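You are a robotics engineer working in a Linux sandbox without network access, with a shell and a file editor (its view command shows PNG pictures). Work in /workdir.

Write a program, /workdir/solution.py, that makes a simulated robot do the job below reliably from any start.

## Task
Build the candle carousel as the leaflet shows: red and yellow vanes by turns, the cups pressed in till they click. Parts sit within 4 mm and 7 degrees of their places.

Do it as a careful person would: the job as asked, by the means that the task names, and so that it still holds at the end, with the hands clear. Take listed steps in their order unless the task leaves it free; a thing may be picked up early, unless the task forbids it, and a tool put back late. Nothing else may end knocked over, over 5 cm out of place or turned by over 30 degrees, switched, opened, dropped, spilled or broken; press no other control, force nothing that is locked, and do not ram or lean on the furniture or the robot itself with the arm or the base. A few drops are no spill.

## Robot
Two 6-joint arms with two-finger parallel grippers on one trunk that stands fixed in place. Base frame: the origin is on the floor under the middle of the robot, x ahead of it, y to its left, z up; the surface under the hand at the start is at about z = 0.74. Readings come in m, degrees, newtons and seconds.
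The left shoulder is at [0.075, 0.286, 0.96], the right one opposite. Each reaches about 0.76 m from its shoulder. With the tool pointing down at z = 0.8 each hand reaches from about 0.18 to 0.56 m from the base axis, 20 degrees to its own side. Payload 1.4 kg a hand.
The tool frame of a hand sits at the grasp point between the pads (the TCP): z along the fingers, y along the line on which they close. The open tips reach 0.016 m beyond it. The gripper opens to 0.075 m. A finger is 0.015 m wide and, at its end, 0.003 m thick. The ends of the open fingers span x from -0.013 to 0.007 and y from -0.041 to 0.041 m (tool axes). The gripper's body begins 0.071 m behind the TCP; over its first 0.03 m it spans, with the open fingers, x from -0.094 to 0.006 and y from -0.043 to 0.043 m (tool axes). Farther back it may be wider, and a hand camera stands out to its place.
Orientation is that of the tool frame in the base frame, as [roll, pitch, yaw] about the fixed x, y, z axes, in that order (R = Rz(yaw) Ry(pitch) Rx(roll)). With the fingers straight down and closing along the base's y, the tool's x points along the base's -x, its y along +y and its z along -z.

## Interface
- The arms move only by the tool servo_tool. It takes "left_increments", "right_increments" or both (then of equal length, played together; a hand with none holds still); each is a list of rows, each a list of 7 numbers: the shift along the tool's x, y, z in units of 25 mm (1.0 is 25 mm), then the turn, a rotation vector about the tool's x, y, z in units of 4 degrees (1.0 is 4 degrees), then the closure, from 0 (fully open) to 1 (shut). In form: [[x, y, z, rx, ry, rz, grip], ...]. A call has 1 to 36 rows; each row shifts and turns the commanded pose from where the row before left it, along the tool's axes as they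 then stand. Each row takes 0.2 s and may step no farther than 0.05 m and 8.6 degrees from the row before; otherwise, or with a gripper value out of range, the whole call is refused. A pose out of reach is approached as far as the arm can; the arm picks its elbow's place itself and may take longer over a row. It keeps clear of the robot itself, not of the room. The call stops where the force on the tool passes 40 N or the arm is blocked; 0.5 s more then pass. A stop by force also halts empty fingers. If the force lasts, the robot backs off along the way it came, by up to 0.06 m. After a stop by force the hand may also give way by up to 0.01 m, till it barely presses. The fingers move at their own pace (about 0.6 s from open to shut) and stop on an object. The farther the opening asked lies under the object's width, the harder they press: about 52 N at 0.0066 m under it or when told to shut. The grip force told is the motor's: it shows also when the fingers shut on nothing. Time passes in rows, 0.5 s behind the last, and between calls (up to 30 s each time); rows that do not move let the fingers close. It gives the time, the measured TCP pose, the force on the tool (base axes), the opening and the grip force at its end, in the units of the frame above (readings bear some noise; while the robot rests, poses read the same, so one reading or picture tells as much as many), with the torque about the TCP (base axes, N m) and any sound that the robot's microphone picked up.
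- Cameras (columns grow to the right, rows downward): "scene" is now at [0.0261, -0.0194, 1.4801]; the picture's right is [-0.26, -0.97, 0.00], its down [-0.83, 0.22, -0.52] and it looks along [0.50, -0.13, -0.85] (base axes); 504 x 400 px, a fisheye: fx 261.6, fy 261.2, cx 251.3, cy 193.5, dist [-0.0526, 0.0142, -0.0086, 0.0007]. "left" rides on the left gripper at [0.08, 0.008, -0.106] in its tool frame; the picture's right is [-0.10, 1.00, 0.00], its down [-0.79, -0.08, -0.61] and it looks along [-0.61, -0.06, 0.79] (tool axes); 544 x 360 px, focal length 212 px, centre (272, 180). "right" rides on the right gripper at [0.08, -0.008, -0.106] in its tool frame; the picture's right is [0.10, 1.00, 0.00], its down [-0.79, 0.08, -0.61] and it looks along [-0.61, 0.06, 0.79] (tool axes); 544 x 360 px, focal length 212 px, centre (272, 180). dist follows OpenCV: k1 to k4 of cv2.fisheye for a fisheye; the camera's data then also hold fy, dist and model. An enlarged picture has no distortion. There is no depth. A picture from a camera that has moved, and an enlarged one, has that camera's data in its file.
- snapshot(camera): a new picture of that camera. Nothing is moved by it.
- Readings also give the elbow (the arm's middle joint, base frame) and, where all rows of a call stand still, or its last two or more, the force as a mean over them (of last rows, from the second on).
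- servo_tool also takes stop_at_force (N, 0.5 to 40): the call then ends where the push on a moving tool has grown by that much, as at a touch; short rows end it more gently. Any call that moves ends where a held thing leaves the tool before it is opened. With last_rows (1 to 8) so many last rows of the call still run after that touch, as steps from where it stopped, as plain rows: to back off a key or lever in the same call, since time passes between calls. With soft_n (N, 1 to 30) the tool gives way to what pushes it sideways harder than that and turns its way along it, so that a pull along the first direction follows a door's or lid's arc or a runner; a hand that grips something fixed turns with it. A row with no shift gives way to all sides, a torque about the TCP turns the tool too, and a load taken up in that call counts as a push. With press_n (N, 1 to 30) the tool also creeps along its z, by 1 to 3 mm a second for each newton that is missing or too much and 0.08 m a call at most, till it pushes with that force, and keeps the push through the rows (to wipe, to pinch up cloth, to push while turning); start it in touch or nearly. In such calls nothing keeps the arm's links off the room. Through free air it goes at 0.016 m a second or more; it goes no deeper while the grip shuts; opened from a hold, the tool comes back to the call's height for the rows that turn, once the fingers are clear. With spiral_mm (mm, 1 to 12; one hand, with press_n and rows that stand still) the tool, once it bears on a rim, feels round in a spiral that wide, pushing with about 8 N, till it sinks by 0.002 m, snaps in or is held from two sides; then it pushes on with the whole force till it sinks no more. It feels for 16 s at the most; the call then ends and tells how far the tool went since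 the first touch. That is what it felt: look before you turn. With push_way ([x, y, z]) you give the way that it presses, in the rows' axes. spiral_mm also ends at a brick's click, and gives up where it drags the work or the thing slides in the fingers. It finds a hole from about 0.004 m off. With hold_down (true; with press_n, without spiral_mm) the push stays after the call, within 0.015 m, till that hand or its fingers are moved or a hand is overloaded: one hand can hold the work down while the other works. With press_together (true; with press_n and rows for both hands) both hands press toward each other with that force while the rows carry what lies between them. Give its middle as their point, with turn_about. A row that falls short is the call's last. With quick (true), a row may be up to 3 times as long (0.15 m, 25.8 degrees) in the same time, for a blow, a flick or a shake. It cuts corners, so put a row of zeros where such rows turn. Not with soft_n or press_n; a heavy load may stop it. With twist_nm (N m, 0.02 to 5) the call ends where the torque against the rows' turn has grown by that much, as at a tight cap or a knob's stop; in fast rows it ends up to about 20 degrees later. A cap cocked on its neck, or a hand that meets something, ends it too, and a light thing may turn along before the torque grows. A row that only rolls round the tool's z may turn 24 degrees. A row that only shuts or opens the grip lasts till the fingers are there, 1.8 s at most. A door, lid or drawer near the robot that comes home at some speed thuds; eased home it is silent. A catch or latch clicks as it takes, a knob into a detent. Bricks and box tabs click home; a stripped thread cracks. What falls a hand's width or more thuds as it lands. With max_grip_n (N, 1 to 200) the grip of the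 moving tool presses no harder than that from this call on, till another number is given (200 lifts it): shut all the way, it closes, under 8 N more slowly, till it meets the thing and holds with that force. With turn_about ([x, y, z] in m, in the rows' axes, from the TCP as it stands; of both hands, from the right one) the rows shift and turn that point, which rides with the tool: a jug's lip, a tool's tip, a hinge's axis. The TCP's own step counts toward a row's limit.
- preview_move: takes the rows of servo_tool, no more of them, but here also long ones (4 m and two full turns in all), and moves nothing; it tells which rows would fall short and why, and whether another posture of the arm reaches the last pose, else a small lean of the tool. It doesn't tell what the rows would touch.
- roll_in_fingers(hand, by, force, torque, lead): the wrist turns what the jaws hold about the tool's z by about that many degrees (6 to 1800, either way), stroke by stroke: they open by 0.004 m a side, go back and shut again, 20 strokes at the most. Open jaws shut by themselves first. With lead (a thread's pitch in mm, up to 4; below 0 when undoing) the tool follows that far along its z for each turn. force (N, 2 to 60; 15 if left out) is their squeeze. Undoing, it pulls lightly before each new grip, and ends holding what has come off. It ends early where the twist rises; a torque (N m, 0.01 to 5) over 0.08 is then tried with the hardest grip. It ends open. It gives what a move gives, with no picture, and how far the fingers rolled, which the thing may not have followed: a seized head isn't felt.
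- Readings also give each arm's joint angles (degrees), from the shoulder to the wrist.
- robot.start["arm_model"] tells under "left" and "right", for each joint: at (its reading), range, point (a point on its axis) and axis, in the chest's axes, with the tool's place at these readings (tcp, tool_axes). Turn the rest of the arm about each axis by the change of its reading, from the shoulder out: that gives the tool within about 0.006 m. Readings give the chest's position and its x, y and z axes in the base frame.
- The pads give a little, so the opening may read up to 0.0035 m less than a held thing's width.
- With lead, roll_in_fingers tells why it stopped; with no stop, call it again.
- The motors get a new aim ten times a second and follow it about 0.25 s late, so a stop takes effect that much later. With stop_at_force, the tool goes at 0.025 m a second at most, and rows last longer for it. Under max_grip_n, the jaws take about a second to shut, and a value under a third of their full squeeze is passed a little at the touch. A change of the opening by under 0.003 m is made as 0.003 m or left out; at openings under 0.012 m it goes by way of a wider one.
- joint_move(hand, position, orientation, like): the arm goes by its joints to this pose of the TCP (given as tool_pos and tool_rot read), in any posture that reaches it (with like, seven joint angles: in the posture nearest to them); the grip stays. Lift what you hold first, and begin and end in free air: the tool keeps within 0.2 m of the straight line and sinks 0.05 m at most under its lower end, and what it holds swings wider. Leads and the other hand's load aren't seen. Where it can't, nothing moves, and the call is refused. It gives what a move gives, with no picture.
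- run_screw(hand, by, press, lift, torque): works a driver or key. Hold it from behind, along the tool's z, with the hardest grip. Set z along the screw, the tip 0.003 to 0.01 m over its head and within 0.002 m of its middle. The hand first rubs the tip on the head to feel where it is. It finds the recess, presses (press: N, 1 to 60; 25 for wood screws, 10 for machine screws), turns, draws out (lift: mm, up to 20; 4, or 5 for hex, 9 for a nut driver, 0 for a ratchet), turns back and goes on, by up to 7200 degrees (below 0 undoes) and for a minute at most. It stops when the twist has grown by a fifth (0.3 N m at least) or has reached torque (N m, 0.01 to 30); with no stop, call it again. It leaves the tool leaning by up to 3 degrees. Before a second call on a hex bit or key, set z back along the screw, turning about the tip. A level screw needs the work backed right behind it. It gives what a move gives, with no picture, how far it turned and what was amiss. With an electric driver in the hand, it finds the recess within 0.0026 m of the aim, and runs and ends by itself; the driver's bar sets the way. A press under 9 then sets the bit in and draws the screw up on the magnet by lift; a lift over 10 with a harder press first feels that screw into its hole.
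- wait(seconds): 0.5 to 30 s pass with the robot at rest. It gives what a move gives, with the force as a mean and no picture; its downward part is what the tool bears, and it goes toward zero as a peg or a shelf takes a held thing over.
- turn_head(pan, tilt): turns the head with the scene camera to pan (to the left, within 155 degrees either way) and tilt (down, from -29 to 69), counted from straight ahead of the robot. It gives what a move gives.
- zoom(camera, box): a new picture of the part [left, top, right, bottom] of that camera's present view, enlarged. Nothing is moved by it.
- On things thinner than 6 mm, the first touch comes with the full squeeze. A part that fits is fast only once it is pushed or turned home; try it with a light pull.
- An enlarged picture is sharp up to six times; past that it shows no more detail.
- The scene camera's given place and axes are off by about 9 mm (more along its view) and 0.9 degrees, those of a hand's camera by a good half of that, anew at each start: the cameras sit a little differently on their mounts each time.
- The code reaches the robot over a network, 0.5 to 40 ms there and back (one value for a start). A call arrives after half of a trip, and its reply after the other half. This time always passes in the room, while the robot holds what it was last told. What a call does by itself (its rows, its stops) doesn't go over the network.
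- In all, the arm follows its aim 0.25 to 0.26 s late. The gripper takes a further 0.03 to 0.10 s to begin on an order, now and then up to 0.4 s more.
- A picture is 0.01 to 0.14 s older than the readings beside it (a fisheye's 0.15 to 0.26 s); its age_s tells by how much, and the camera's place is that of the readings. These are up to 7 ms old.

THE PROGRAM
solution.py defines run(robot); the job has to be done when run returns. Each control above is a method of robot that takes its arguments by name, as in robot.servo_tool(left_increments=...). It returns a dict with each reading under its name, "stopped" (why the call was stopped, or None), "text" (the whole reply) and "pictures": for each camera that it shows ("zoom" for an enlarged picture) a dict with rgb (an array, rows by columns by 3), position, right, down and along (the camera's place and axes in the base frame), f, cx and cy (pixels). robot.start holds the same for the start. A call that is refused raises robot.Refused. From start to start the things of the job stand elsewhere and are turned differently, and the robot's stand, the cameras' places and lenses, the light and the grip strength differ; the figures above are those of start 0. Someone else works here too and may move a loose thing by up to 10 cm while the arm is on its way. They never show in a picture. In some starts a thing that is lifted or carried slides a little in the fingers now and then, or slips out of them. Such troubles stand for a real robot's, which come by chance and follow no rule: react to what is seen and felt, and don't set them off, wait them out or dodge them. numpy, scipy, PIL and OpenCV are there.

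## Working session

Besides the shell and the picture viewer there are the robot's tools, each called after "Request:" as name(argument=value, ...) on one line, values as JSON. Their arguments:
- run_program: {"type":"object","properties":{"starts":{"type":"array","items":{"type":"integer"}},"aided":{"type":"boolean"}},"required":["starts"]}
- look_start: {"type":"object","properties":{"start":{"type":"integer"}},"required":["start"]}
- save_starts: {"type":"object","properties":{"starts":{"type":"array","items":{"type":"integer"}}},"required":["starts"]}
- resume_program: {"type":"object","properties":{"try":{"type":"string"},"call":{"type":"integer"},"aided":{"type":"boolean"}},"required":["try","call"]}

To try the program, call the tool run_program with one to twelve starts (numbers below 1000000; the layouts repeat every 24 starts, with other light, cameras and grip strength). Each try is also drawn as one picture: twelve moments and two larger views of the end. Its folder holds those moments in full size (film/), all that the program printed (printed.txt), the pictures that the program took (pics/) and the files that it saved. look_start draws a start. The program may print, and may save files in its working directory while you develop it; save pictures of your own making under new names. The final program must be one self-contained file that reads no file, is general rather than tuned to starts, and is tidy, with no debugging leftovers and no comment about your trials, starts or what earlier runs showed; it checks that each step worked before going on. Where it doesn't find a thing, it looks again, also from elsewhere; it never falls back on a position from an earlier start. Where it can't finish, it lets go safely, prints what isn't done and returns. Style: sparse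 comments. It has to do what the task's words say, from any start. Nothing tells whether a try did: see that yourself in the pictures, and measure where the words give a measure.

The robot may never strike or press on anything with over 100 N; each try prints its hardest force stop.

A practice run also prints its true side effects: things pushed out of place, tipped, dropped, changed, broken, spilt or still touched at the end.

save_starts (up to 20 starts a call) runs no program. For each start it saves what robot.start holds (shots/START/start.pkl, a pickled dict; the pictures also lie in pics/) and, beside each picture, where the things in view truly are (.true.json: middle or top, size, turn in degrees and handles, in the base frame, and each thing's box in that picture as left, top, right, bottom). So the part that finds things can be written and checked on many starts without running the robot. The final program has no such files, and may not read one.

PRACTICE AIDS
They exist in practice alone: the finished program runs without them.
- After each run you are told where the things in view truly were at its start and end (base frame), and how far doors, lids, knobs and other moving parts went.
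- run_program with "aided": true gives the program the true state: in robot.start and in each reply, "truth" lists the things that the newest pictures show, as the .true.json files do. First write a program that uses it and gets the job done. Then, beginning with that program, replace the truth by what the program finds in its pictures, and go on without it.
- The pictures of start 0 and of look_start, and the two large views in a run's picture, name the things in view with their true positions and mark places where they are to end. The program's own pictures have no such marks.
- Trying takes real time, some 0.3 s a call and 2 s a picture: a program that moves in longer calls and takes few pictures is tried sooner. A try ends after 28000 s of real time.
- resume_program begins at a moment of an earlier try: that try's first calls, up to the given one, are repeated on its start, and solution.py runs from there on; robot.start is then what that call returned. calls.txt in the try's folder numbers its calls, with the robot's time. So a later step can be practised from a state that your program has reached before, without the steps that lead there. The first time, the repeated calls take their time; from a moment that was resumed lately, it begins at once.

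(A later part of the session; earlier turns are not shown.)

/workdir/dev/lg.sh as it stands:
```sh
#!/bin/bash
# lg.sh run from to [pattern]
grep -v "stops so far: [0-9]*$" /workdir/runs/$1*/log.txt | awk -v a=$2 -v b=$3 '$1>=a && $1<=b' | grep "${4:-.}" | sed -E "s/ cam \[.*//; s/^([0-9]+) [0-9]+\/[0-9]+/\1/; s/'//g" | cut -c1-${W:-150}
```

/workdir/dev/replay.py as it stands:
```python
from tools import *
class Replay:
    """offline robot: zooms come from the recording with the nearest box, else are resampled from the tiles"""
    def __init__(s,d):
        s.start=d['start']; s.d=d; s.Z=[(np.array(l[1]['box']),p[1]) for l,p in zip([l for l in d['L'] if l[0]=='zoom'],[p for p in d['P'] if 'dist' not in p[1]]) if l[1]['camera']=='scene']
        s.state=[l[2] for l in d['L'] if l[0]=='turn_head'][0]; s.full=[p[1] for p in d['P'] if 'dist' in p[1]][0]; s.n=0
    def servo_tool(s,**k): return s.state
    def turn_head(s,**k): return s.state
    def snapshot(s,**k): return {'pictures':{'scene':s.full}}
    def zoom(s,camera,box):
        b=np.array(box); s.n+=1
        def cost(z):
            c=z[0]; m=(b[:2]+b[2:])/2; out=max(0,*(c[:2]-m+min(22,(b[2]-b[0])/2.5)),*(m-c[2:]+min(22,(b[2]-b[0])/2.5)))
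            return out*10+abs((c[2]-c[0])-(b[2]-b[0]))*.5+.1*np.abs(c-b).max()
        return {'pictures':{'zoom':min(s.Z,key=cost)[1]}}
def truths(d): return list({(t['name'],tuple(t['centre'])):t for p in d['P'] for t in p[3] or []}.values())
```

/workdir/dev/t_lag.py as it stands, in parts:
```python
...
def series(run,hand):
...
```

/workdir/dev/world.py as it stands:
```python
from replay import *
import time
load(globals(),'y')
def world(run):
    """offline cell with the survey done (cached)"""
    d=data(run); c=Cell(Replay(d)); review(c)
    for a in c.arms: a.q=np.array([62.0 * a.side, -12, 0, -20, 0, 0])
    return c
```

```bash
cd /workdir; cat dev/t_calls.py; cat dev/t_ck.py; OMP_NUM_THREADS=1 python3 dev/t_calls.py 031_start30 796 835 left
```

```text
from t_ck import *
import pickle
np.set_printoptions(precision=1,suppress=True,linewidth=200)
run,a0,a1,hand=sys.argv[1],int(sys.argv[2]),int(sys.argv[3]),sys.argv[4]
D=glob.glob('/workdir/runs/%s*'%run)[0]
d=pickle.load(open(D+'/data.pkl','rb')); L={l[4]:l for l in d['L']}
st=d['start']; m=Linkage(st['arm_model'][hand],frame(st['chest position'],np.array(st['chest axes']).T))
for n in range(a0,a1+1):
    name,kw,s,text,_,_=L[n]
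    if name in('zoom','snapshot'): continue
    T0=tool_reading(L[n-1][2],hand); T=T0.copy(); rows=kw.get(hand+'_increments',[]); ps=[]
    for r in rows:
        T=T@frame(np.array(r[:3])*.025,exp_rot(np.radians(np.array(r[3:6])*4))); ps.append(T[2,3]-T0[2,3])
    R=tool_reading(s,hand)
    print(n,name[:5],len(rows),'cmd',gap(T,T0)*MD,'did',gap(R,T0)*MD,'pos',R[:3,3]*1000,'F',s[hand+'_contact_force'],'q',m.angles(R), 'zs' if len(sys.argv)>5 else '',np.array(ps)*1000 if len(sys.argv)>5 else '')
from replay import *
import time,glob,sys
load(globals(),'y')
def ck(run,n):
    return restore(glob.glob('/workdir/runs/%s*/ck%04d.pkl'%(run,n))[0])
796 servo 20 cmd [-0.2  0.1  7.3  0.0  0.1  0.0] did [ 0.2 -0.3  7.3  0.1 -0.5  0.1] pos [527.2 269.0 800.8] F [-0.6, -0.8, 0.8] q [ -6.5  32.3  24.7 -97.8   8.6   4.1]  
797 servo 20 cmd [-0.2  0.0  6.8  0.0  0.1  0.0] did [ 0.2 -0.4  6.7 -0.1  0.3 -0.0] pos [527.4 268.6 807.5] F [-0.1, -0.5, 0.4] q [ -6.5  31.4  24.0 -95.9   8.5   4.2]  
798 servo 4 cmd [ 2.8 -0.8 15.1  0.1 -1.3 -0.3] did [ 0.2  0.5  5.1  0.1 -0.1  0.1] pos [527.6 269.1 812.6] F [0.6, 0.8, -0.3] q [ -6.5  30.7  23.8 -95.1   8.6   4.1]  
799 wait 0 cmd [0.0 0.0 0.0 0.0 0.0 0.0] did [0.1 0.0 0.2 0.0 0.0 0.0] pos [527.7 269.1 812.8] F [-0.5, 0.4, 0.0] q [ -6.5  30.7  23.7 -95.0   8.6   4.1]  
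802 wait 0 cmd [0.0 0.0 0.0 0.0 0.0 0.0] did [ 0.1  0.0  0.1 -0.0 -0.1  0.0] pos [527.8 269.1 812.9] F [-0.5, -1.1, -1.4] q [ -6.5  30.6  23.8 -95.2   8.6   4.1]  
803 servo 14 cmd [  -9.9 -293.1  193.1   -3.1    1.5  -25.0] did [  -9.4 -290.7  205.7   -3.4    0.1  -24.9] pos [ 518.4  -21.6 1018.6] F [-1.3, 1.8, -0.6] q [-37.2  41.0 -43.1 -38.8  10.0  10.8]  
804 servo 5 cmd [ 0.3  0.5  0.2 -0.8 -1.0  0.2] did [ -0.7   0.1 -11.3   0.3   0.4   0.1] pos [ 517.7  -21.5 1007.3] F [-1.7, 1.7, -1.0] q [-37.3  40.6 -39.9 -40.9  10.1  10.9]  
805 servo 4 cmd [ 1.2 -0.4 -6.9  0.9  1.2  0.1] did [ 1.0 -0.8  4.5  0.0  0.1 -0.1] pos [ 518.7  -22.3 1011.8] F [-1.1, -0.1, -0.5] q [-37.2  41.6 -42.7 -39.0  10.0  10.8]  
806 servo 3 cmd [ 0.3  0.2  2.2 -0.3 -0.4 -0.1] did [0.4 0.5 0.4 0.0 0.0 0.1] pos [ 519.1  -21.8 1012.2] F [-0.8, 0.8, -0.8] q [-37.2  41.6 -42.9 -38.9  10.0  10.9]  
807 servo 3 cmd [ 0.1 -0.1 -0.9 -0.1 -0.1  0.0] did [0.0 0.0 0.0 0.0 0.0 0.0] pos [ 519.1  -21.8 1012.2] F [-0.4, -0.6, 0.3] q [-37.2  41.6 -42.9 -38.9  10.0  10.9]  
808 servo 3 cmd [ 0.2 -0.2 -2.4  0.0  0.1 -0.0] did [ 0.4 -0.3 -0.9  0.0  0.0  0.0] pos [ 519.5  -22.1 1011.3] F [0.0, -0.7, 0.6] q [-37.2  41.7 -42.9 -39.0  10.0  10.9]  
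809 servo 0 cmd [0.0 0.0 0.0 0.0 0.0 0.0] did [ 0.0  0.0 -0.3  0.0  0.0  0.0] pos [ 519.5  -22.1 1011.0] F [0.7, 0.6, 0.3] q [-37.2  41.7 -42.8 -39.1  10.0  10.9]  
810 wait 0 cmd [0.0 0.0 0.0 0.0 0.0 0.0] did [ 0.0  0.0 -0.1  0.0  0.0  0.0] pos [ 519.5  -22.1 1010.9] F [0.6, -0.4, 0.1] q [-37.2  41.7 -42.7 -39.1  10.0  10.9]  
813 servo 4 cmd [-5.0  0.9 -6.2  0.1 -1.6  0.9] did [ -3.7   0.2 -18.9   0.6  -0.6   0.6] pos [515.8 -21.9 992.0] F [2.7, -2.2, 0.9] q [-37.8  39.3 -34.1 -45.3  11.5  11.2]  
814 servo 5 cmd [ 0.7  1.4  3.6  0.0 -0.1  0.0] did [-0.9  1.2  1.7  0.0  0.1 -0.1] pos [514.9 -20.7 993.7] F [0.3, 0.2, -0.1] q [-37.7  39.0 -34.1 -45.0  11.4  11.1]  
815 servo 4 cmd [ 1.3 -0.2  7.4 -0.4 -0.7  0.2] did [ 0.7 -0.1  5.4 -0.3 -0.4  0.3] pos [515.6 -20.8 999.1] F [-0.6, 0.2, -1.0] q [-37.7  38.8 -34.8 -44.6  11.5  11.3]  
816 servo 4 cmd [ 1.3 -0.7 -9.4  0.7  1.2 -0.1] did [ 0.6  0.1  1.7 -0.0 -0.1 -0.0] pos [ 516.2  -20.7 1000.8] F [-2.3, 2.4, -1.8] q [-37.7  38.9 -35.4 -44.3  11.5  11.3]  
817 servo 4 cmd [-0.1  0.0  0.6 -0.1 -0.1 -0.0] did [0.1 0.0 0.7 0.0 0.0 0.0] pos [ 516.3  -20.7 1001.5] F [-1.8, 1.7, -1.2] q [-37.7  39.0 -35.6 -44.1  11.5  11.3]  
820 servo 5 cmd [-3.5  3.8 17.1 -2.9 -5.2 -0.2] did [-3.8  2.7  7.7 -2.3 -4.1 -0.2] pos [ 512.5  -18.0 1009.2] F [1.4, -1.9, 0.1] q [-37.9  32.5 -24.3 -53.7  12.0  10.8]  
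821 servo 4 cmd [ 0.5 -1.5 -7.1  0.5  1.1  0.2] did [ 0.7 -0.9  2.8 -0.2 -0.0 -0.1] pos [ 513.2  -18.9 1012.0] F [-0.2, 0.9, -0.4] q [-37.9  32.7 -25.2 -53.1  11.9  10.8]  
822 servo 4 cmd [ 0.0  1.1  1.0 -0.7 -0.7 -0.2] did [ 2.6  0.6 -3.4 -0.2 -0.3  0.2] pos [ 515.8  -18.3 1008.6] F [2.5, -1.7, 0.5] q [-37.7  32.7 -24.2 -54.5  11.9  10.8]  
823 servo 3 cmd [-0.4 -0.0 -0.8 -0.4 -0.5  0.0] did [ 0.0 -0.4 -2.8 -0.1 -0.2  0.0] pos [ 515.8  -18.7 1005.8] F [2.8, -2.6, 1.5] q [-37.7  32.5 -23.1 -55.6  11.9  10.8]  
824 servo 5 cmd [ 0.3 -0.4 -9.2 -0.1 -0.2  0.1] did [ 0.8 -2.0 -3.0 -0.8 -1.0 -0.2] pos [ 516.6  -20.7 1002.8] F [1.0, -1.3, 1.7] q [-37.8  31.7 -20.5 -58.7  11.9  10.8]  
825 servo 2 cmd [ -5.2   3.8 -18.3   2.1   3.0  -0.3] did [-2.3  0.9 -1.5  0.3  0.3 -0.3] pos [ 514.3  -19.8 1001.3] F [-0.9, 1.9, 0.7] q [-37.9  31.5 -20.0 -58.6  11.8  10.6]  
826 servo 2 cmd [ -8.3   5.4 -21.6   2.5   3.5  -0.2] did [-0.1  0.7 -0.8  0.1  0.2  0.1] pos [ 514.2  -19.1 1000.5] F [0.4, -0.8, 4.4] q [-37.8  31.5 -20.0 -58.4  11.8  10.7]  
827 servo 3 cmd [-10.8   7.0 -28.2   3.3   4.7  -0.3] did [ 1.0 -0.7 -3.5  0.1  0.2 -0.0] pos [515.2 -19.8 997.0] F [2.8, -1.4, 7.0] q [-37.8  32.0 -20.1 -58.6  11.7  10.7]  
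828 servo 3 cmd [ 17.8 -10.9  70.4  -7.9 -11.1   0.5] did [ 1.7 -1.2  3.9 -0.3 -0.8  0.0] pos [ 516.9  -21.0 1000.9] F [1.3, -0.9, -0.3] q [-37.8  31.8 -20.1 -59.3  11.9  10.5]  
831 servo 1 cmd [0.0 0.0 0.0 0.0 0.0 0.0] did [ 0.6  1.0 -0.2  0.0  0.1  0.2] pos [ 517.5  -20.0 1000.7] F [0.7, -1.0, 0.7] q [-37.7  31.8 -20.2 -59.1  12.0  10.6]  
832 servo 6 cmd [-13.8   5.2  17.9  -0.2  -0.7   0.3] did [-10.9   4.1  13.9  -0.1  -0.3  -0.2] pos [ 506.6  -15.9 1014.6] F [2.5, -1.7, 0.6] q [-38.2  28.9 -18.7 -57.9  12.2  10.7]  
833 servo 5 cmd [-13.5   5.6  10.5  -0.0  -0.0   0.0] did [-13.1   5.0  11.6  -0.1  -0.2  -0.2] pos [ 493.5  -10.9 1026.2] F [1.0, -2.3, 1.1] q [-38.7  25.5 -16.2 -57.2  12.5  10.8]  
834 servo 5 cmd [-12.7   5.8  11.9  -0.1  -0.1  -0.0] did [-13.4   6.4  11.3   0.1  -0.4   0.2] pos [ 480.1   -4.5 1037.5] F [0.6, 0.4, 0.6] q [-39.3  22.0 -13.7 -56.4  13.3  11.2]  
835 servo 19 cmd [-283.3  544.9   60.3   -6.4   17.7   83.2] did [-287.9  547.5   62.7   -6.2   17.6   83.6] pos [ 192.2  543.0 1100.2] F [-0.1, 2.2, 0.6] q [ 60.8 -13.6   1.5 -20.3   1.2   0.8]  
```

```bash
cd /workdir; cat dev/rec.py | head -120; cat dev/t_lag3.py
```

```text
import pickle, time, os, copy
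np.set_printoptions(precision=1,suppress=True,linewidth=190,floatmode='fixed')
MD=np.array([1000]*3+[57.3]*3)
T0=time.time(); LOG=[]; SHOTS=[]; TAP=[]
def fmt(x):
    if isinstance(x,(float,np.floating)): return '%.2f'%x
    if isinstance(x,np.ndarray): return '['+' '.join(('%.2f' if np.abs(x).max()<1.001 else '%.1f')%v for v in x.ravel())+']'
    return str(x)
def note(*a,shot=None):
    t=TAP[0] if TAP else None
    s='%s %s '%(t.n if t else '', '%.0f/%.0f'%(t.last['time_s'],time.time()-T0) if t else '')+' '.join(fmt(x) for x in a)
    if shot and t:
        for k,p in enumerate({id(x.picture):x.picture for x in shot}.values()):
            im=np.clip(p.rgb,0,255).astype(np.uint8)
            for x in shot:
                if x.picture is p and len(x.points):
                    x.pull(1.0); u=x.picture.project(apply(x.relative(),x.points))
                    for v,q in zip(u,x.support): cv2.circle(im,tuple(np.round(v*16).astype(int).tolist()),10,(0,255,0) if q>0.3 else (0,80,255),-1,cv2.LINE_AA,4)
            if p.size[0]>p.size[1]*1.4: im=im[::-1,::-1]
            cv2.imwrite('o%04d_%d.jpg'%(t.n,k),im[...,::-1])
    if t: open('log.txt','a').write(s+'\n')
    else: print(s)
class Tap:
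    """records replies"""
    def __init__(s,robot,keep=False): s.r=robot; s.start=robot.start; s.Refused=robot.Refused; s.P=[]; s.L=[]; s.truth=robot.start.get('truth'); s.last=robot.start; s.n=0; s.keep=keep; TAP[:]=[s]
    def __getattr__(s,name):
        def f(**kw):
            r=getattr(s.r,name)(**kw); s.n+=1
            if r.get('truth'): s.truth=r['truth']
            if 'left_tool_pos' in r: s.last=r
            st={k:v for k,v in s.last.items() if k not in('pictures','arm_model','truth')}
            if s.keep:
                for c,p in (r.get('pictures') or {}).items(): s.P.append((kw.get('camera',c),p,st,r.get('truth')))
            s.L.append((name,kw,st,r.get('text'),s.n,r.get('truth')))
            odd=[l for l in (r.get('text') or '').split('\n') if l and not l.startswith(('time_s','left_','right_','chest','head pan','left joints allow','right joints allow','stops so far'))]
            if odd and name not in('zoom','snapshot'): note('TEXT',name,' | '.join(odd))
            return r
        return f
    def save(s,**more): pickle.dump(dict(P=s.P,L=s.L,start=s.start,**more),open('data.pkl','wb'))
def shapes(): return [BASE,LEAFLET]+list(BOARDS)+[k.shape for k in KINDS.values()]
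class _P(pickle.Pickler):
    def persistent_id(s,o):
        if isinstance(o,Tap): return ('tap',)
        if isinstance(o,Kind): return ('kind',o.name)
        if isinstance(o,Shape):
            k=[i for i,x in enumerate(shapes()) if x is o]
            return ('shape',k[0]) if k else ('none',)
        if isinstance(o,Sight): return ('none',)
        if isinstance(o,type) and globals().get(o.__name__) is o and o.__name__!='Rotation': return ('class',o.__name__)
class _U(pickle.Unpickler):
    def persistent_load(s,p): return {'tap':lambda:TAP[0] if TAP else None,'kind':lambda:KINDS[p[1]],'shape':lambda:shapes()[p[1]],'none':lambda:None,'class':lambda:globals()[p[1]]}[p[0]]()
def checkpoint(cell,label=""):
    if not TAP: return
    cell.call("wait",seconds=.5); cell.reply={k:v for k,v in cell.reply.items() if k!="pictures"}
    n=TAP[0].n; _P(open('ck%04d.pkl'%n,'wb')).dump((n,cell)); note('CHECKPOINT',n,label)
def restore(path):
    n,cell=_U(open(path,'rb')).load()
    if TAP: TAP[0].n=n
    return cell
def resumed(robot):
    """the checkpoint whose time and readings match robot.start"""
    import glob,json
    if robot.start.get('time_s',0)<1: return None
    for f in open('/workdir/dev/resume.txt').read().split():
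        f=glob.glob('/workdir/runs/%s*/ck%04d.pkl'%(f.split(':')[0],int(f.split(':')[1])))[0]; c=restore(f)
        if all(np.abs(np.array(c.reply[h+'_tool_pos'])-robot.start[h+'_tool_pos']).max()<.001 for h in HANDS) and abs(c.reply['time_s']-robot.start['time_s'])<35: return c
    raise Exception('no checkpoint')
def true_of(name,near):
    t=min([x for x in TAP[0].truth or [] if name.split()[-1] in x['name']],key=lambda x:np.linalg.norm(np.array(x['centre'])-near),default=None)
    return t and (t['centre'],t['tilt'],t['yaw'],t['foot_top_z'])
def keep(what,*things):
    if not TAP: return
    saved=[(p,p.rgb) for t in things for p in (t if isinstance(t,list) else [t]) if isinstance(p,Picture)]; c=things[0]; rep=c.reply; c.reply={k:v for k,v in rep.items() if k!='pictures'}
    for p,rgb in saved: p.rgb=rgb.astype(np.float16)
    _P(open('k%04d_%s.pkl'%(TAP[0].n,what),'wb')).dump(things); c.reply=rep
    for p,rgb in saved: p.rgb=rgb
def kept(path):
    things=_U(open(path,'rb')).load()
    for t in things:
        for p in (t if isinstance(t,list) else [t]):
            if isinstance(p,Picture): p.rgb=p.rgb.astype(np.float32)
    return things
from t_lag import *
from scipy.optimize import minimize
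D=[]
for run in ['018_start1','018_start2','018_start3']:
  for hand in HANDS:
    m,o=series(run,hand); m.errors[:]=0
    for x in o: x['J']=m.jacobian(x['q'],apply(x['rd'],[0,0,.03]))[:3]*np.pi/180*1000
    D.append(o)
def sim(b,g,cr,g2):
    E=[];N=[];Q=[]
    for o in D:
        s=np.zeros(6)
        for p,x in zip(o,o[1:]):
            if not np.isfinite(x['qc']).all() or x['stop']: continue
            free=np.linalg.norm(x['F'])<3.2
            pre=x['qc']-p['q']-s; dq=x['q']-p['q']; e=x['qc']-x['q']
            pred=pre-np.clip(pre,-b,b); pred=pred+cr*np.clip(x['qc']-p['qc'],-1,1)*(pred==0)
            if free and np.linalg.norm(p['F'])<3.2 and len(x['path'])<3 and np.abs(x['qc']-p['qc']).max()>0.05 and not p['stop']:
                E.append(x['J']@(dq-pred)); N.append(x['J']@(dq-(x['qc']-p['qc']))); Q.append(dq-pred)
            if free:
                last=np.sign(x['path'][-1]-x['path'][-3]) if len(x['path'])>3 else np.sign(dq)
                moved=np.abs(dq)>0.15
                s=np.where(moved,s+(g if len(x['path'])<4 else g2)*(e-b*last-s),np.clip(s,e-b,e+b))
    return np.array(E),np.array(N),np.array(Q)
f=lambda p:np.minimum(np.abs(sim(p[:6],p[6],p[7],p[8])[2]),.8).mean(0)@[1,1,1,.6,.5,.2]
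r=minimize(f,[.25,.8,.45,.4,.35,.3,.8,.1,.7],method='Powell',options=dict(maxfev=400,xtol=.05))
print(r.x); E,N,Q=sim(r.x[:6],*r.x[6:])
for A in (E,N): print(len(A),np.percentile(np.linalg.norm(A[:,:2],axis=1),[50,75,90,97]),np.percentile(np.abs(A[:,2]),[50,75,90,97]))
print(Q.std(0))
```

```bash
cd /workdir; cat dev/t_lag.py; cat > dev/t_lead.py <<'E'
from t_lag import *
np.set_printoptions(precision=1,suppress=True,linewidth=200)
run,a0,a1,hand=sys.argv[1],int(sys.argv[2]),int(sys.argv[3]),sys.argv[4]
m,o=series(run,hand)
for x in o:
    if a0<=x['n']<=a1: print(x['n'],'q',x['q'],'qc',x['qc'],'lead',x['qc']-x['q'],'F',x['F'],len(x['path']))
E
OMP_NUM_THREADS=1 python3 dev/t_lead.py 031_start30 796 835 left
```

```text
from world import *
import pickle
def series(run,hand):
    d=pickle.load(open('/workdir/runs/%s/data.pkl'%run,'rb')); s=d['start']
    m=ArmModel(s['arm_model'][hand],frame(s['chest position'],np.array(s['chest axes']).T))
    aim=tool_reading(s,hand); out=[]
    for name,kw,st,text,n,tr in d['L']:
        if name=='servo_tool' and hand+'_increments' in kw:
            path=[]
            for r in kw[hand+'_increments']:
                aim=aim@frame(np.array(r[:3])*.025,exp_rot(np.radians(np.array(r[3:6])*4))); path.append(m.angles(aim))
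            rd=tool_reading(st,hand); stop=bool(st['stopped']) or 'out of reach' in text
            out.append(dict(n=n,t=st['time_s'],path=np.array(path),qc=m.angles(aim),q=m.angles(rd),F=np.array(st[hand+'_contact_force']),stop=stop,aim=aim,rd=rd,op=st[hand+'_opening'],ja=np.array(st[hand+'_joint angles']),tq=np.array(st[hand+'_ft_torque'])))
            if stop: aim=rd
    return m,out
if __name__=='__main__':
    np.set_printoptions(precision=2,suppress=True,linewidth=200,floatmode='fixed',sign=' ')
    m,o=series(sys.argv[1],sys.argv[2]); a,b=int(sys.argv[3]),int(sys.argv[4])
    for p,x in zip(o,o[1:]):
        if a<=x['n']<=b: print(x['n'],len(x['path']),'dc',x['qc']-p['qc'],'dq',x['q']-p['q'],'e',x['qc']-x['q'],'F%.0f'%np.linalg.norm(x['F']))
796 q [ -6.5  32.3  24.7 -97.8   8.6   4.1] qc [ -6.3  31.8  24.6 -96.9   8.3   4.2] lead [ 0.2 -0.5 -0.1  0.9 -0.4  0.1] F [-0.6 -0.8  0.8] 20
797 q [ -6.5  31.4  24.0 -95.9   8.5   4.2] qc [ -6.3  30.8  24.3 -95.5   8.2   4.2] lead [ 0.2 -0.6  0.3  0.4 -0.2 -0.0] F [-0.1 -0.5  0.4] 20
798 q [ -6.5  30.7  23.8 -95.1   8.6   4.1] qc [ -6.4  28.8  24.1 -94.6   8.3   3.8] lead [ 0.0 -1.9  0.3  0.5 -0.2 -0.3] F [ 0.6  0.8 -0.3] 4
803 q [-37.2  41.0 -43.1 -38.8  10.0  10.8] qc [-37.8  40.9 -43.0 -38.2  10.2  10.6] lead [-0.6 -0.1  0.1  0.6  0.2 -0.1] F [-1.3  1.8 -0.6] 14
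804 q [-37.3  40.6 -39.9 -40.9  10.1  10.9] qc [-37.7  39.0 -39.2 -41.3  10.3  10.8] lead [-0.5 -1.6  0.7 -0.4  0.2 -0.1] F [-1.7  1.7 -1.0] 5
805 q [-37.2  41.6 -42.7 -39.0  10.0  10.8] qc [-37.7  41.1 -41.9 -39.2  10.4  10.9] lead [-0.5 -0.5  0.9 -0.2  0.4  0.1] F [-1.1 -0.1 -0.5] 4
806 q [-37.2  41.6 -42.9 -38.9  10.0  10.9] qc [-37.6  40.6 -41.2 -39.9  10.2  10.8] lead [-0.5 -1.1  1.7 -1.0  0.2 -0.1] F [-0.8  0.8 -0.8] 3
807 q [-37.2  41.6 -42.9 -38.9  10.0  10.9] qc [-37.7  40.4 -40.7 -40.3  10.3  10.8] lead [-0.5 -1.2  2.2 -1.4  0.2 -0.1] F [-0.4 -0.6  0.3] 3
808 q [-37.2  41.7 -42.9 -39.0  10.0  10.9] qc [-37.7  40.4 -40.2 -40.8  10.3  10.8] lead [-0.5 -1.3  2.7 -1.7  0.2 -0.1] F [ 0.0 -0.7  0.6] 3
813 q [-37.8  39.3 -34.1 -45.3  11.5  11.2] qc [-38.4  37.1 -32.5 -46.1  12.1  11.3] lead [-0.6 -2.2  1.6 -0.8  0.6  0.1] F [ 2.7 -2.2  0.9] 4
814 q [-37.7  39.0 -34.1 -45.0  11.4  11.1] qc [-38.3  37.1 -33.3 -45.4  12.1  11.2] lead [-0.5 -1.9  0.8 -0.4  0.8  0.0] F [ 0.3  0.2 -0.1] 5
815 q [-37.7  38.8 -34.8 -44.6  11.5  11.3] qc [-38.3  36.9 -34.3 -45.0  12.4  11.3] lead [-0.5 -2.0  0.6 -0.4  0.8 -0.1] F [-0.6  0.2 -1.0] 4
816 q [-37.7  38.9 -35.4 -44.3  11.5  11.3] qc [-38.1  38.6 -35.8 -43.9  12.0  11.2] lead [-0.4 -0.3 -0.5  0.4  0.5 -0.1] F [-2.3  2.4 -1.8] 4
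817 q [-37.7  39.0 -35.6 -44.1  11.5  11.3] qc [-38.1  38.4 -35.5 -44.1  12.0  11.2] lead [-0.5 -0.6  0.1 -0.1  0.5 -0.1] F [-1.8  1.7 -1.2] 4
820 q [-37.9  32.5 -24.3 -53.7  12.0  10.8] qc [-38.3  30.8 -23.9 -54.2  12.6  10.4] lead [-0.4 -1.7  0.4 -0.5  0.6 -0.4] F [ 1.4 -1.9  0.1] 5
821 q [-37.9  32.7 -25.2 -53.1  11.9  10.8] qc [-38.3  32.2 -25.1 -53.1  12.6  10.8] lead [-0.5 -0.5  0.1 -0.0  0.7 -0.0] F [-0.2  0.9 -0.4] 4
822 q [-37.7  32.7 -24.2 -54.5  11.9  10.8] qc [-38.2  31.0 -23.0 -55.1  12.3  10.6] lead [-0.5 -1.7  1.2 -0.5  0.4 -0.2] F [ 2.5 -1.7  0.5] 4
823 q [-37.7  32.5 -23.1 -55.6  11.9  10.8] qc [-38.2  30.3 -21.4 -56.6  12.4  10.7] lead [-0.5 -2.2  1.7 -1.0  0.4 -0.2] F [ 2.8 -2.6  1.5] 3
824 q [-37.8  31.7 -20.5 -58.7  11.9  10.8] qc [-38.2  30.2 -19.0 -59.1  12.4  10.7] lead [-0.4 -1.6  1.6 -0.4  0.5 -0.1] F [ 1.0 -1.3  1.7] 5
825 q [-37.9  31.5 -20.0 -58.6  11.8  10.6] qc [-38.1  31.7 -19.2 -56.7  12.0  10.6] lead [-0.3  0.3  0.8  1.9  0.3 -0.1] F [-0.9  1.9  0.7] 2
826 q [-37.8  31.5 -20.0 -58.4  11.8  10.7] qc [-38.1  32.8 -18.4 -54.4  11.8  10.6] lead [-0.3  1.3  1.6  4.0 -0.0 -0.1] F [ 0.4 -0.8  4.4] 2
827 q [-37.8  32.0 -20.1 -58.6  11.7  10.7] qc [-38.1  34.4 -17.3 -51.2  11.4  10.5] lead [-0.4  2.4  2.8  7.4 -0.3 -0.1] F [ 2.8 -1.4  7.0] 3
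828 q [-37.8  31.8 -20.1 -59.3  11.9  10.5] qc [-38.1  30.8 -19.6 -59.0  12.1  10.5] lead [-0.3 -1.0  0.5  0.2  0.2 -0.1] F [ 1.3 -0.9 -0.3] 3
831 q [-37.7  31.8 -20.2 -59.1  12.0  10.6] qc [-38.1  30.8 -19.6 -59.0  12.1  10.5] lead [-0.4 -1.0  0.6  0.1  0.1 -0.1] F [ 0.7 -1.0  0.7] 1
832 q [-38.2  28.9 -18.7 -57.9  12.2  10.7] qc [-38.8  26.9 -17.4 -57.9  13.0  10.9] lead [-0.7 -2.0  1.3  0.1  0.8  0.3] F [ 2.5 -1.7  0.6] 6
833 q [-38.7  25.5 -16.2 -57.2  12.5  10.8] qc [-39.4  23.6 -14.9 -57.0  13.4  11.3] lead [-0.7 -1.9  1.3  0.2  0.9  0.5] F [ 1.0 -2.3  1.1] 5
834 q [-39.3  22.0 -13.7 -56.4  13.3  11.2] qc [-39.9  20.5 -13.3 -55.5  13.7  11.7] lead [-0.6 -1.5  0.4  0.8  0.4  0.5] F [0.6 0.4 0.6] 5
835 q [ 60.8 -13.6   1.5 -20.3   1.2   0.8] qc [ 61.8 -13.8   1.0 -19.3   0.1   0.1] lead [ 1.0 -0.2 -0.5  1.0 -1.1 -0.8] F [-0.1  2.2  0.6] 19
```

```bash
cd /workdir; cat > dev/t_lead.py <<'E'
from t_lag import *
np.set_printoptions(precision=1,suppress=True,linewidth=200)
run,a0,a1,hand=sys.argv[1],int(sys.argv[2]),int(sys.argv[3]),sys.argv[4]
m,o=series(run,hand)
print(m.links,m.tool[:3,3],m.limits)
for x in o:
    if a0<=x['n']<=a1: print(x['n'],'q',x['q'],'ja',x['ja'],'lead',x['qc']-x['q'],'F',x['F'],len(x['path']))
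E
OMP_NUM_THREADS=1 python3 dev/t_lead.py 031_start30 798 822 left; W=200 dev/lg.sh 031_start67 1 5000 "FETCH\|TROUBLE\|TEXT\|swept\|pinched" | head -30
```

```text
[array([ 0.0, -0.0,  0.0]), array([-0.0,  0.0,  0.3]), array([ 0.2, -0.0,  0.1]), array([-0.0,  0.0, -0.1])] [-0.0  0.0 -0.2] [[-173.0  148.0]
 [ -88.0  118.0]
 [ -88.0   85.0]
 [-178.0   -2.0]
 [ -88.0   88.0]
 [-118.0  118.0]]
798 q [ -6.5  30.7  23.8 -95.1   8.6   4.1] ja [  6.4  30.7   0.0 113.8  -5.1  98.5   4.1] lead [ 0.0 -1.9  0.3  0.5 -0.2 -0.3] F [ 0.6  0.8 -0.3] 4
803 q [-37.2  41.0 -43.1 -38.8  10.0  10.8] ja [37.2 41.0  0.0 46.9 51.3 99.9 10.8] lead [-0.6 -0.1  0.1  0.6  0.2 -0.1] F [-1.3  1.8 -0.6] 14
804 q [-37.3  40.6 -39.9 -40.9  10.1  10.9] ja [ 37.2  40.5   0.0  50.2  49.0 100.0  10.8] lead [-0.5 -1.6  0.7 -0.4  0.2 -0.1] F [-1.7  1.7 -1.0] 5
805 q [-37.2  41.6 -42.7 -39.0  10.0  10.8] ja [ 37.2  41.6   0.0  47.2  51.0 100.0  10.8] lead [-0.5 -0.5  0.9 -0.2  0.4  0.1] F [-1.1 -0.1 -0.5] 4
806 q [-37.2  41.6 -42.9 -38.9  10.0  10.9] ja [ 37.1  41.6   0.0  47.1  51.1 100.0  10.8] lead [-0.5 -1.1  1.7 -1.0  0.2 -0.1] F [-0.8  0.8 -0.8] 3
807 q [-37.2  41.6 -42.9 -38.9  10.0  10.9] ja [ 37.1  41.6   0.0  47.1  51.1 100.0  10.8] lead [-0.5 -1.2  2.2 -1.4  0.2 -0.1] F [-0.4 -0.6  0.3] 3
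808 q [-37.2  41.7 -42.9 -39.0  10.0  10.9] ja [ 37.1  41.6   0.0  47.4  50.8 100.0  10.8] lead [-0.5 -1.3  2.7 -1.7  0.2 -0.1] F [ 0.0 -0.7  0.6] 3
813 q [-37.8  39.3 -34.1 -45.3  11.5  11.2] ja [ 37.8  39.2   0.0  56.0  44.6 101.5  11.2] lead [-0.6 -2.2  1.6 -0.8  0.6  0.1] F [ 2.7 -2.2  0.9] 4
814 q [-37.7  39.0 -34.1 -45.0  11.4  11.1] ja [ 37.7  39.0   0.0  55.8  45.1 101.4  11.2] lead [-0.5 -1.9  0.8 -0.4  0.8  0.0] F [ 0.3  0.2 -0.1] 5
815 q [-37.7  38.8 -34.8 -44.6  11.5  11.3] ja [ 37.7  38.9   0.0  54.9  45.6 101.5  11.3] lead [-0.5 -2.0  0.6 -0.4  0.8 -0.1] F [-0.6  0.2 -1.0] 4
816 q [-37.7  38.9 -35.4 -44.3  11.5  11.3] ja [ 37.6  39.0   0.0  54.6  45.8 101.5  11.3] lead [-0.4 -0.3 -0.5  0.4  0.5 -0.1] F [-2.3  2.4 -1.8] 4
817 q [-37.7  39.0 -35.6 -44.1  11.5  11.3] ja [ 37.7  39.0   0.0  54.4  45.9 101.5  11.3] lead [-0.5 -0.6  0.1 -0.1  0.5 -0.1] F [-1.8  1.7 -1.2] 4
820 q [-37.9  32.5 -24.3 -53.7  12.0  10.8] ja [ 37.8  32.5   0.0  65.6  36.4 101.9  10.8] lead [-0.4 -1.7  0.4 -0.5  0.6 -0.4] F [ 1.4 -1.9  0.1] 5
821 q [-37.9  32.7 -25.2 -53.1  11.9  10.8] ja [ 37.9  32.7   0.0  64.8  36.9 101.9  10.8] lead [-0.5 -0.5  0.1 -0.0  0.7 -0.0] F [-0.2  0.9 -0.4] 4
822 q [-37.7  32.7 -24.2 -54.5  11.9  10.8] ja [ 37.6  32.6   0.0  65.9  35.5 101.9  10.8] lead [-0.5 -1.7  1.2 -0.5  0.4 -0.2] F [ 2.5 -1.7  0.5] 4
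58 TEXT servo_tool stopped in row 10 (right hand): the arm was blocked; the commanded pose is now the measured one
58 TROUBLE again the right arm was stopped on its way (stopped in row 10 (right hand): the arm was blocked; the commanded pose is now the measured one)
371 TEXT servo_tool heard: snap
429 TEXT servo_tool heard: snap
482 TEXT servo_tool heard: snap
1069 FETCH [0.82 -0.35 0.75] -142.03 [-0.11 0.01 0.00]
1080 TROUBLE the right hand was stopped (it met something)
1089 FETCH [0.82 -0.35 0.75] -141.98 [-0.11 0.01 0.00]
1096 TEXT servo_tool stopped in row 3 (right hand): the force on the tool passed its limit at 40 N (the readings are from after the stop); the commanded pose is now the measured one
1096 TROUBLE the right hand was stopped (it met something)
1104 FETCH [0.82 -0.35 0.75] -142.25 [-0.11 0.01 0.00]
1111 TEXT servo_tool stopped in row 8 (right hand): the force on the tool passed its limit at 40 N (the readings are from after the stop); the commanded pose is now the measured one
1111 TROUBLE the right hand was stopped (stopped in row 8 (right hand): the force on the tool passed its limit at 40 N (the readings are from after the stop); the commanded pose is now the measured on
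1119 FETCH [0.82 -0.35 0.75] -142.30 [-0.11 0.01 0.00]
1126 TEXT servo_tool stopped in row 9 (right hand): the force on the tool passed its limit at 40 N (the readings are from after the stop); the commanded pose is now the measured one
1126 TROUBLE the right hand was stopped (stopped in row 9 (right hand): the force on the tool passed its limit at 40 N (the readings are from after the stop); the commanded pose is now the measured on
1136 FETCH [0.82 -0.35 0.75] -142.09 [-0.11 0.01 0.00]
1146 TROUBLE the right hand was stopped (it met something)
1159 FETCH [0.82 -0.35 0.75] -142.68 [-0.11 0.01 0.00]
1170 TROUBLE the right hand was stopped (it met something)
1181 FETCH [0.82 -0.35 0.75] -142.83 [-0.11 0.01 0.00]
1192 TROUBLE the right hand was stopped (it met something)
1207 FETCH [0.81 -0.35 0.75] -144.39 [-0.11 0.01 0.00]
1218 TROUBLE the right hand was stopped (it met something)
1229 FETCH [0.81 -0.35 0.75] -144.62 [-0.11 0.01 0.00]
1240 TROUBLE the right hand was stopped (it met something)
1253 FETCH [0.81 -0.35 0.75] -144.69 [-0.11 0.01 0.00]
1262 TEXT servo_tool stopped in row 9 (right hand): the force on the tool passed its limit at 40 N (the readings are from after the stop); the commanded pose is now the measured one
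1262 TROUBLE the right hand was stopped (stopped in row 9 (right hand): the force on the tool passed its limit at 40 N (the readings are from after the stop); the commanded pose is now the measured on
1272 FETCH [0.81 -0.35 0.75] -144.33 [-0.11 0.01 0.00]
```

```bash
cd /workdir; OMP_NUM_THREADS=1 python3 dev/t_lead.py 031_start67 1069 1112 right | tail -n +7; OMP_NUM_THREADS=1 python3 dev/t_lead.py 031_start67 50 64 right | tail -n +7; OMP_NUM_THREADS=1 python3 dev/t_calls.py 031_start67 1069 1097 right
```

```text
1070 q [ -11.7   69.7  -20.3 -122.8    7.7  -94.0] ja [-11.7  69.7   0.0  69.7 -32.9  82.3  94.0] lead [-0.1  0.5  0.6 -1.2  0.5 -0.3] F [-2.5  0.7  2.2] 19
1072 q [ -13.1   76.0  -27.1 -122.6    7.5  -94.2] ja [-13.1  75.9   0.0  62.9 -32.6  82.6  94.2] lead [-0.4  0.6  0.1  0.1 -0.1 -0.0] F [-2.4  0.9  1.0] 8
1073 q [ -13.1   76.4  -27.1 -122.3    7.5  -94.0] ja [-13.1  76.4   0.0  62.8 -32.3  82.5  94.0] lead [-0.2  0.2  1.1  0.3  0.3  0.1] F [ 1.5 -0.7 -0.1] 4
1074 q [ -13.1   76.4  -26.5 -122.7    7.4  -94.1] ja [-13.1  76.4   0.0  63.4 -32.6  82.5  94.1] lead [-0.2 -0.7  0.9 -0.7  0.3  0.0] F [0.1 0.5 0.8] 4
1075 q [ -12.8   80.9  -34.7 -119.5    7.4  -94.2] ja [-12.8  80.9   0.0  55.3 -29.5  82.7  94.2] lead [-0.0  0.1  0.1  1.0 -0.2 -0.2] F [-0.2  0.6  0.6] 5
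1076 q [ -12.6   86.2  -45.4 -113.6    6.9  -94.3] ja [-12.6  86.3   0.0  44.5 -23.6  83.0  94.3] lead [ 0.1  0.2  0.5  0.1  0.0 -0.1] F [-4.9  2.0  0.5] 4
1077 q [ -12.4   95.7  -68.6 -104.9    6.5  -94.6] ja [-12.4  95.9   0.0  21.1 -14.7  83.6  94.7] lead [ 0.1 -0.6  5.7  1.1 -0.1 -0.1] F [-2.3  0.5  3.4] 5
1078 q [ -12.6   91.9  -60.7 -111.1    7.3  -95.2] ja [-12.6  92.0   0.0  29.0 -20.9  82.7  95.2] lead [ 0.0  2.7 -2.9  8.4  0.3  1.1] F [-14.9   3.0   8.5] 8
1079 q [ -12.7   93.2  -59.7 -110.1    7.3  -95.4] ja [-12.7  93.4   0.0  29.7 -19.7  82.7  95.3] lead [-0.1 -1.5 -0.5 -0.5  0.1  0.0] F [ 3.6 -0.9 -1.1] 2
1080 q [ -12.7   93.6  -59.3 -109.9    7.4  -95.3] ja [-12.7  93.8   0.0  30.4 -19.7  82.6  95.3] lead [-0.1 -0.8  0.1  0.3  0.1 -0.1] F [ 1.0  0.3 -0.8] 1
1081 q [ -12.7   90.8  -54.6 -109.8    7.4  -95.3] ja [-12.7  90.7   0.0  35.6 -19.9  82.7  95.3] lead [-0.1 -1.4  0.5 -0.8  0.1 -0.1] F [ 3.6 -0.3 -2.8] 5
1082 q [ -12.6   88.1  -52.1 -110.1    7.3  -95.4] ja [-12.7  88.2   0.0  37.7 -19.9  82.7  95.5] lead [-0.2 -1.5  1.0 -0.7  0.1 -0.0] F [ 2.6  0.1 -2.2] 7
1083 q [-62.0 -13.7   0.9 -20.1   0.2  -0.3] ja [-61.9 -13.7   0.0  90.9  69.9  89.8   0.3] lead [-0.5  0.3  0.1  0.2 -0.4  0.4] F [ 0.4 -0.2  1.0] 21
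1090 q [ -11.7   69.2  -17.3 -124.9    7.6  -93.9] ja [-11.7  69.2   0.0  72.6 -34.8  82.4  93.8] lead [-0.2  1.4 -1.2 -0.1  0.6 -0.1] F [-1.5 -0.1  0.5] 19
1092 q [ -13.0   76.9  -27.9 -122.1    7.6  -93.9] ja [-13.0  76.8   0.0  62.2 -32.1  82.4  93.8] lead [-0.4  0.6 -0.1  0.4  0.2 -0.1] F [-2.4  0.6  0.1] 7
1093 q [ -12.6   81.6  -36.1 -119.1    7.4  -93.9] ja [-12.6  81.7   0.0  53.6 -28.9  82.6  93.9] lead [-0.1  0.6 -0.7  1.1  0.0 -0.0] F [-1.3  0.5  0.9] 5
1094 q [ -12.5   87.0  -47.4 -112.2    7.4  -93.9] ja [-12.5  87.1   0.0  42.5 -22.2  82.6  93.9] lead [-0.0  0.3  0.1  0.4 -0.0 -0.3] F [-5.2 -0.1  2.1] 4
1095 q [ -12.6   93.3  -64.7 -110.1    7.8  -95.3] ja [-12.6  93.5   0.0  24.8 -19.8  82.2  95.4] lead [ 0.3  3.7 -1.9  8.2 -0.8  1.3] F [-30.8   3.5  17.8] 5
1096 q [ -12.8   91.2  -59.1 -116.7    8.4  -95.2] ja [-12.8  91.3   0.0  30.7 -26.7  81.6  95.3] lead [-0.1  2.4 -5.9  7.3 -0.4  0.0] F [ 2.1 -0.8 -2.6] 3
1098 q [-62.1 -11.7  -1.4 -20.0   0.0  -0.1] ja [-62.0 -11.7   0.0  88.6  70.0  90.0   0.2] lead [-0.2 -0.9  1.8  0.3 -0.3  0.3] F [ 0.7 -0.4  1.0] 21
1105 q [ -11.7   69.5  -16.3 -124.6    7.9  -93.8] ja [-11.7  69.5   0.0  73.7 -34.5  82.1  93.8] lead [-0.0  1.1 -0.9 -0.4  0.3 -0.2] F [-1.9  0.8  1.7] 19
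1107 q [ -12.9   76.1  -26.7 -122.1    7.3  -94.0] ja [-12.9  76.1   0.0  63.3 -32.1  82.7  94.0] lead [-0.3  1.2 -1.1  0.5 -0.1 -0.1] F [-3.3  0.6  1.6] 7
1108 q [ -12.5   80.7  -35.2 -118.8    7.1  -94.0] ja [-12.5  80.6   0.0  54.8 -28.7  82.9  94.1] lead [ 0.1  0.8 -0.7  1.0 -0.1 -0.0] F [-3.2  0.7  0.8] 5
1109 q [ -12.4   86.0  -45.1 -114.2    7.0  -94.1] ja [-12.4  85.9   0.0  44.9 -24.2  83.1  94.1] lead [ 0.2  1.0 -0.9  0.9 -0.4 -0.1] F [-4.4  0.2  1.3] 4
1110 q [ -12.3   92.2  -60.7 -109.4    6.8  -94.1] ja [-12.3  92.4   0.0  28.9 -19.3  83.1  94.1] lead [ 0.3  4.2 -3.8  5.4 -0.4 -0.2] F [-2.6  0.7  1.7] 4
1111 q [ -12.6   91.5  -59.4 -117.3    7.6  -95.7] ja [-12.6  91.6   0.0  30.4 -27.1  82.4  95.7] lead [ 0.5  8.8 -8.6 19.7 -0.2  1.4] F [ 0.3 -0.2 -1.0] 8
52 q [ 23.0  31.1  13.5 -76.1  28.5 -88.9] ja [ 23.0  31.1   0.0 103.3  14.0  61.5  88.8] lead [-0.2 -0.1  0.5  0.1  0.5  0.4] F [ 2.7  1.3 -0.4] 6
55 q [ 22.5  63.0 -56.4 -16.5   5.1  51.6] ja [ 22.4  63.0   0.0  33.4  73.6  84.9 -51.7] lead [-0.2  1.3 -1.9  3.6 -0.3  0.6] F [-0.1  0.2 -0.7] 20
58 q [ 38.9  30.8  22.2 -95.2 -29.3  91.2] ja [ 38.8  30.8   0.0 112.2  -5.2 119.3 -91.2] lead [ 0.4 -1.0  1.9 -0.4 -0.3  0.6] F [0.9 1.3 0.6] 10
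60 q [-62.0 -12.4   0.3 -20.0   0.1   0.2] ja [-61.9 -12.4   0.0  90.2  70.0  90.0  -0.1] lead [-0.2 -0.2 -0.7  0.4  0.2 -0.4] F [0.5 0.3 0.0] 24
1069 wait 0 cmd [0.0 0.0 0.0 0.0 0.0 0.0] did [-0.1 -0.1  0.2  0.0 -0.1 -0.1] pos [ 191.4 -545.1 1096.3] F [0.3, 0.2, -0.8] q [-62.0 -12.4   1.0 -19.7   0.3  -0.2]  
1070 servo 19 cmd [ 559.7  173.4 -269.8   46.0  -64.3  -11.6] did [ 564.3  168.3 -254.9   45.1  -64.8  -11.6] pos [ 755.7 -376.8  841.4] F [-2.5, 0.7, 2.2] q [ -11.7   69.7  -20.3 -122.8    7.7  -94.0]  
1072 servo 8 cmd [  7.6 -25.2 -27.1  -0.2   0.6  -2.5] did [  8.0 -20.3 -24.4   0.1  -0.3  -1.7] pos [ 763.7 -397.1  817.0] F [-2.4, 0.9, 1.0] q [ -13.1   76.0  -27.1 -122.6    7.5  -94.2]  
1073 servo 4 cmd [-3.9  4.6 -9.4  0.1  1.4  0.7] did [-1.3  0.4 -6.3 -0.0  0.7  0.1] pos [ 762.4 -396.7  810.7] F [1.5, -0.7, -0.1] q [ -13.1   76.4  -27.1 -122.3    7.5  -94.0]  
1074 servo 4 cmd [ 1.6 -0.5 11.8 -0.2 -1.6 -0.1] did [-1.9  0.8 -3.6  0.1  0.3 -0.1] pos [ 760.5 -395.9  807.1] F [0.1, 0.5, 0.8] q [ -13.1   76.4  -26.5 -122.7    7.4  -94.1]  
1075 servo 5 cmd [ 13.8   1.5 -14.7   0.3   1.1  -0.2] did [14.1  0.6 -4.9 -0.1 -0.5  0.2] pos [ 774.6 -395.3  802.2] F [-0.2, 0.6, 0.6] q [ -12.8   80.9  -34.7 -119.5    7.4  -94.2]  
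1076 servo 4 cmd [13.6 -1.0 -6.1  0.1  0.1 -0.0] did [14.0 -2.9 -5.7  0.2  0.5 -0.3] pos [ 788.6 -398.2  796.5] F [-4.9, 2.0, 0.5] q [ -12.6   86.2  -45.4 -113.6    6.9  -94.3]  
1077 servo 5 cmd [15.3 -1.7 -4.5  0.2  0.5 -0.4] did [24.9 -4.2 32.2 -0.9 -4.8 -0.3] pos [ 813.5 -402.4  828.7] F [-2.3, 0.5, 3.4] q [ -12.4   95.7  -68.6 -104.9    6.5  -94.6]  
1078 servo 8 cmd [ 0.1 -0.5  8.7 -0.4 -0.2  1.0] did [-2.5  0.2 10.0  0.2 -2.2  0.5] pos [ 811.0 -402.2  838.7] F [-14.9, 3.0, 8.5] q [ -12.6   91.9  -60.7 -111.1    7.3  -95.2]  
1079 servo 2 cmd [ 1.1 -3.9 42.7 -0.5 -7.3 -0.6] did [ -5.9   1.0 -28.4   0.9   3.2  -0.0] pos [ 805.1 -401.2  810.3] F [3.6, -0.9, -1.1] q [ -12.7   93.2  -59.7 -110.1    7.3  -95.4]  
1080 servo 1 cmd [ -7.2   1.8 -28.0   0.9   3.2   0.0] did [ -2.5   0.3 -10.2   0.2   1.1   0.0] pos [ 802.6 -400.9  800.1] F [1.0, 0.3, -0.8] q [ -12.7   93.6  -59.3 -109.9    7.4  -95.3]  
1081 servo 5 cmd [-2.5  0.6  7.7  0.1  0.5  0.1] did [-4.3  0.8 -1.8  0.4  1.8  0.0] pos [ 798.3 -400.1  798.3] F [3.6, -0.3, -2.8] q [ -12.7   90.8  -54.6 -109.8    7.4  -95.3]  
1082 servo 7 cmd [-0.5 -0.3 12.0 -0.0  0.0 -0.1] did [ 0.9  0.4 15.2 -0.1 -0.5 -0.1] pos [ 799.2 -399.7  813.5] F [2.6, 0.1, -2.2] q [ -12.6   88.1  -52.1 -110.1    7.3  -95.4]  
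1083 servo 21 cmd [-607.2 -145.3  286.3  -46.1   67.6   13.0] did [-608.4 -144.1  290.3  -46.8   65.7   12.2] pos [ 190.8 -543.8 1103.8] F [0.4, -0.2, 1.0] q [-62.0 -13.7   0.9 -20.1   0.2  -0.3]  
1089 wait 0 cmd [0.0 0.0 0.0 0.0 0.0 0.0] did [-0.1  0.0 -0.1  0.0  0.0  0.0] pos [ 190.7 -543.8 1103.7] F [1.3, 0.2, 0.4] q [-62.0 -13.7   0.9 -20.1   0.2  -0.2]  
1090 servo 19 cmd [ 564.1  171.1 -268.4   46.9  -64.4   -9.7] did [ 557.5  168.0 -270.6   46.4  -64.0  -10.6] pos [ 748.2 -375.8  833.1] F [-1.5, -0.1, 0.5] q [ -11.7   69.2  -17.3 -124.9    7.6  -93.9]  
1092 servo 7 cmd [ 12.0 -22.4 -24.6   0.1   0.8  -1.8] did [ 15.6 -19.1 -23.4  -0.0  -0.1  -1.2] pos [ 763.8 -394.9  809.7] F [-2.4, 0.6, 0.1] q [ -13.0   76.9  -27.9 -122.1    7.6  -93.9]  
1093 servo 5 cmd [15.3  4.2 -5.1 -0.3 -0.3  0.3] did [13.7  1.3 -6.2 -0.2 -0.5  0.1] pos [ 777.5 -393.6  803.5] F [-1.3, 0.5, 0.9] q [ -12.6   81.6  -36.1 -119.1    7.4  -93.9]  
1094 servo 4 cmd [12.6 -0.3 -6.6  0.4  0.9  0.1] did [13.3 -1.8 -7.1  0.2  1.1  0.1] pos [ 790.8 -395.4  796.4] F [-5.2, -0.1, 2.1] q [ -12.5   87.0  -47.4 -112.2    7.4  -93.9]  
1095 servo 5 cmd [13.8 -1.8 -5.4 -0.2  0.3 -0.1] did [23.7 -6.0 53.6 -0.5 -8.9 -0.1] pos [ 814.5 -401.4  850.0] F [-30.8, 3.5, 17.8] q [ -12.6   93.3  -64.7 -110.1    7.8  -95.3]  
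1096 servo 3 cmd [-0.2 -6.6 63.1 -0.7 -9.4  0.1] did [-3.2  0.3  7.8 -0.7 -3.1  0.5] pos [ 811.3 -401.1  857.8] F [2.1, -0.8, -2.6] q [ -12.8   91.2  -59.1 -116.7    8.4  -95.2]  
1097 joint 0 cmd [0.0 0.0 0.0 0.0 0.0 0.0] did [ -4.0   1.2 -28.3   0.7   3.2  -0.0] pos [ 807.3 -399.9  829.5] F [3.7, -1.5, -1.4] q [ -12.7   92.8  -59.0 -115.2    8.3  -95.2]  
```

```bash
cd /workdir; cat dev/x_slew.py; cat dev/x_main.py; ls runs/031_start67/ | grep -v "^o\|^k\|^ck"; ls runs/031_start67/film; ls shots | head -40
```

```text
def run(robot):
    robot=Tap(robot)
    try:
        c=Cell(robot); persist(get_ready,c)
        def hard(t): return min([s.cost for a in c.arms for s in takes(a,t,grips_of(t.kind))]+[5])
        for _ in range(3):
            ts=[(hard(t),t) for t in c.named('vane','loose') if not t.holder]
            note('VANES',*[(round(h,1),t.middle(),round(heading(t.pose[:,0]))) for h,t in ts])
            s=None
            for h,t in sorted(ts,key=lambda x:-x[0]):
                s=h>1.5 and best_slew(c,t)
                if s: break
            if not s: break
            st=s.target[0]
            note('SLEW',t.name,t.middle(),heading(t.pose[:,0]),s.arm.hand,s.cost,st.degrees,s.target[1],apply(inv(t.pose),st.axis),angle(s.tool[:3,2],-UP),apply(s.tool,TIP),true_of(t.name,t.middle()))
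            with st.made(c,st.degrees): goal=t.middle(),heading(t.pose[:,0])
            try:
                with attempt(s): slew(c,s)
            except Trouble as e: note('TROUBLE',e); recover(c)
            note('AFTER',goal,true_of(t.name,goal[0]))
        finish(c)
    finally: robot.save()
SKIP=()
def run(robot):
    global SKIP
    robot=Tap(robot); c=resumed(robot); t0=time.process_time()
    SKIP=open('/workdir/dev/skip.txt').read().split()
    try:
        try:
            if not c:
                c=Cell(robot); persist(get_ready,c)
            build(c)
        except Trouble as e: print('GAVE UP',e); note('TROUBLE final',e)
        finish(c)
        print({k:len(c.named(k,'set')) for k in KINDS},'cpu %d'%(time.process_time()-t0))
    finally: robot.save()
calls.txt
data.pkl
film
film.png
log.txt
pics
printed.txt
solution.py
00_0s.png
01_52s.png
02_104s.png
03_223s.png
04_351s.png
05_552s.png
06_772s.png
07_957s.png
08_1182s.png
09_1617s.png
10_1992s.png
11_2370s.png
0
1
10
11
2
3
4
5
6
7
8
9
```

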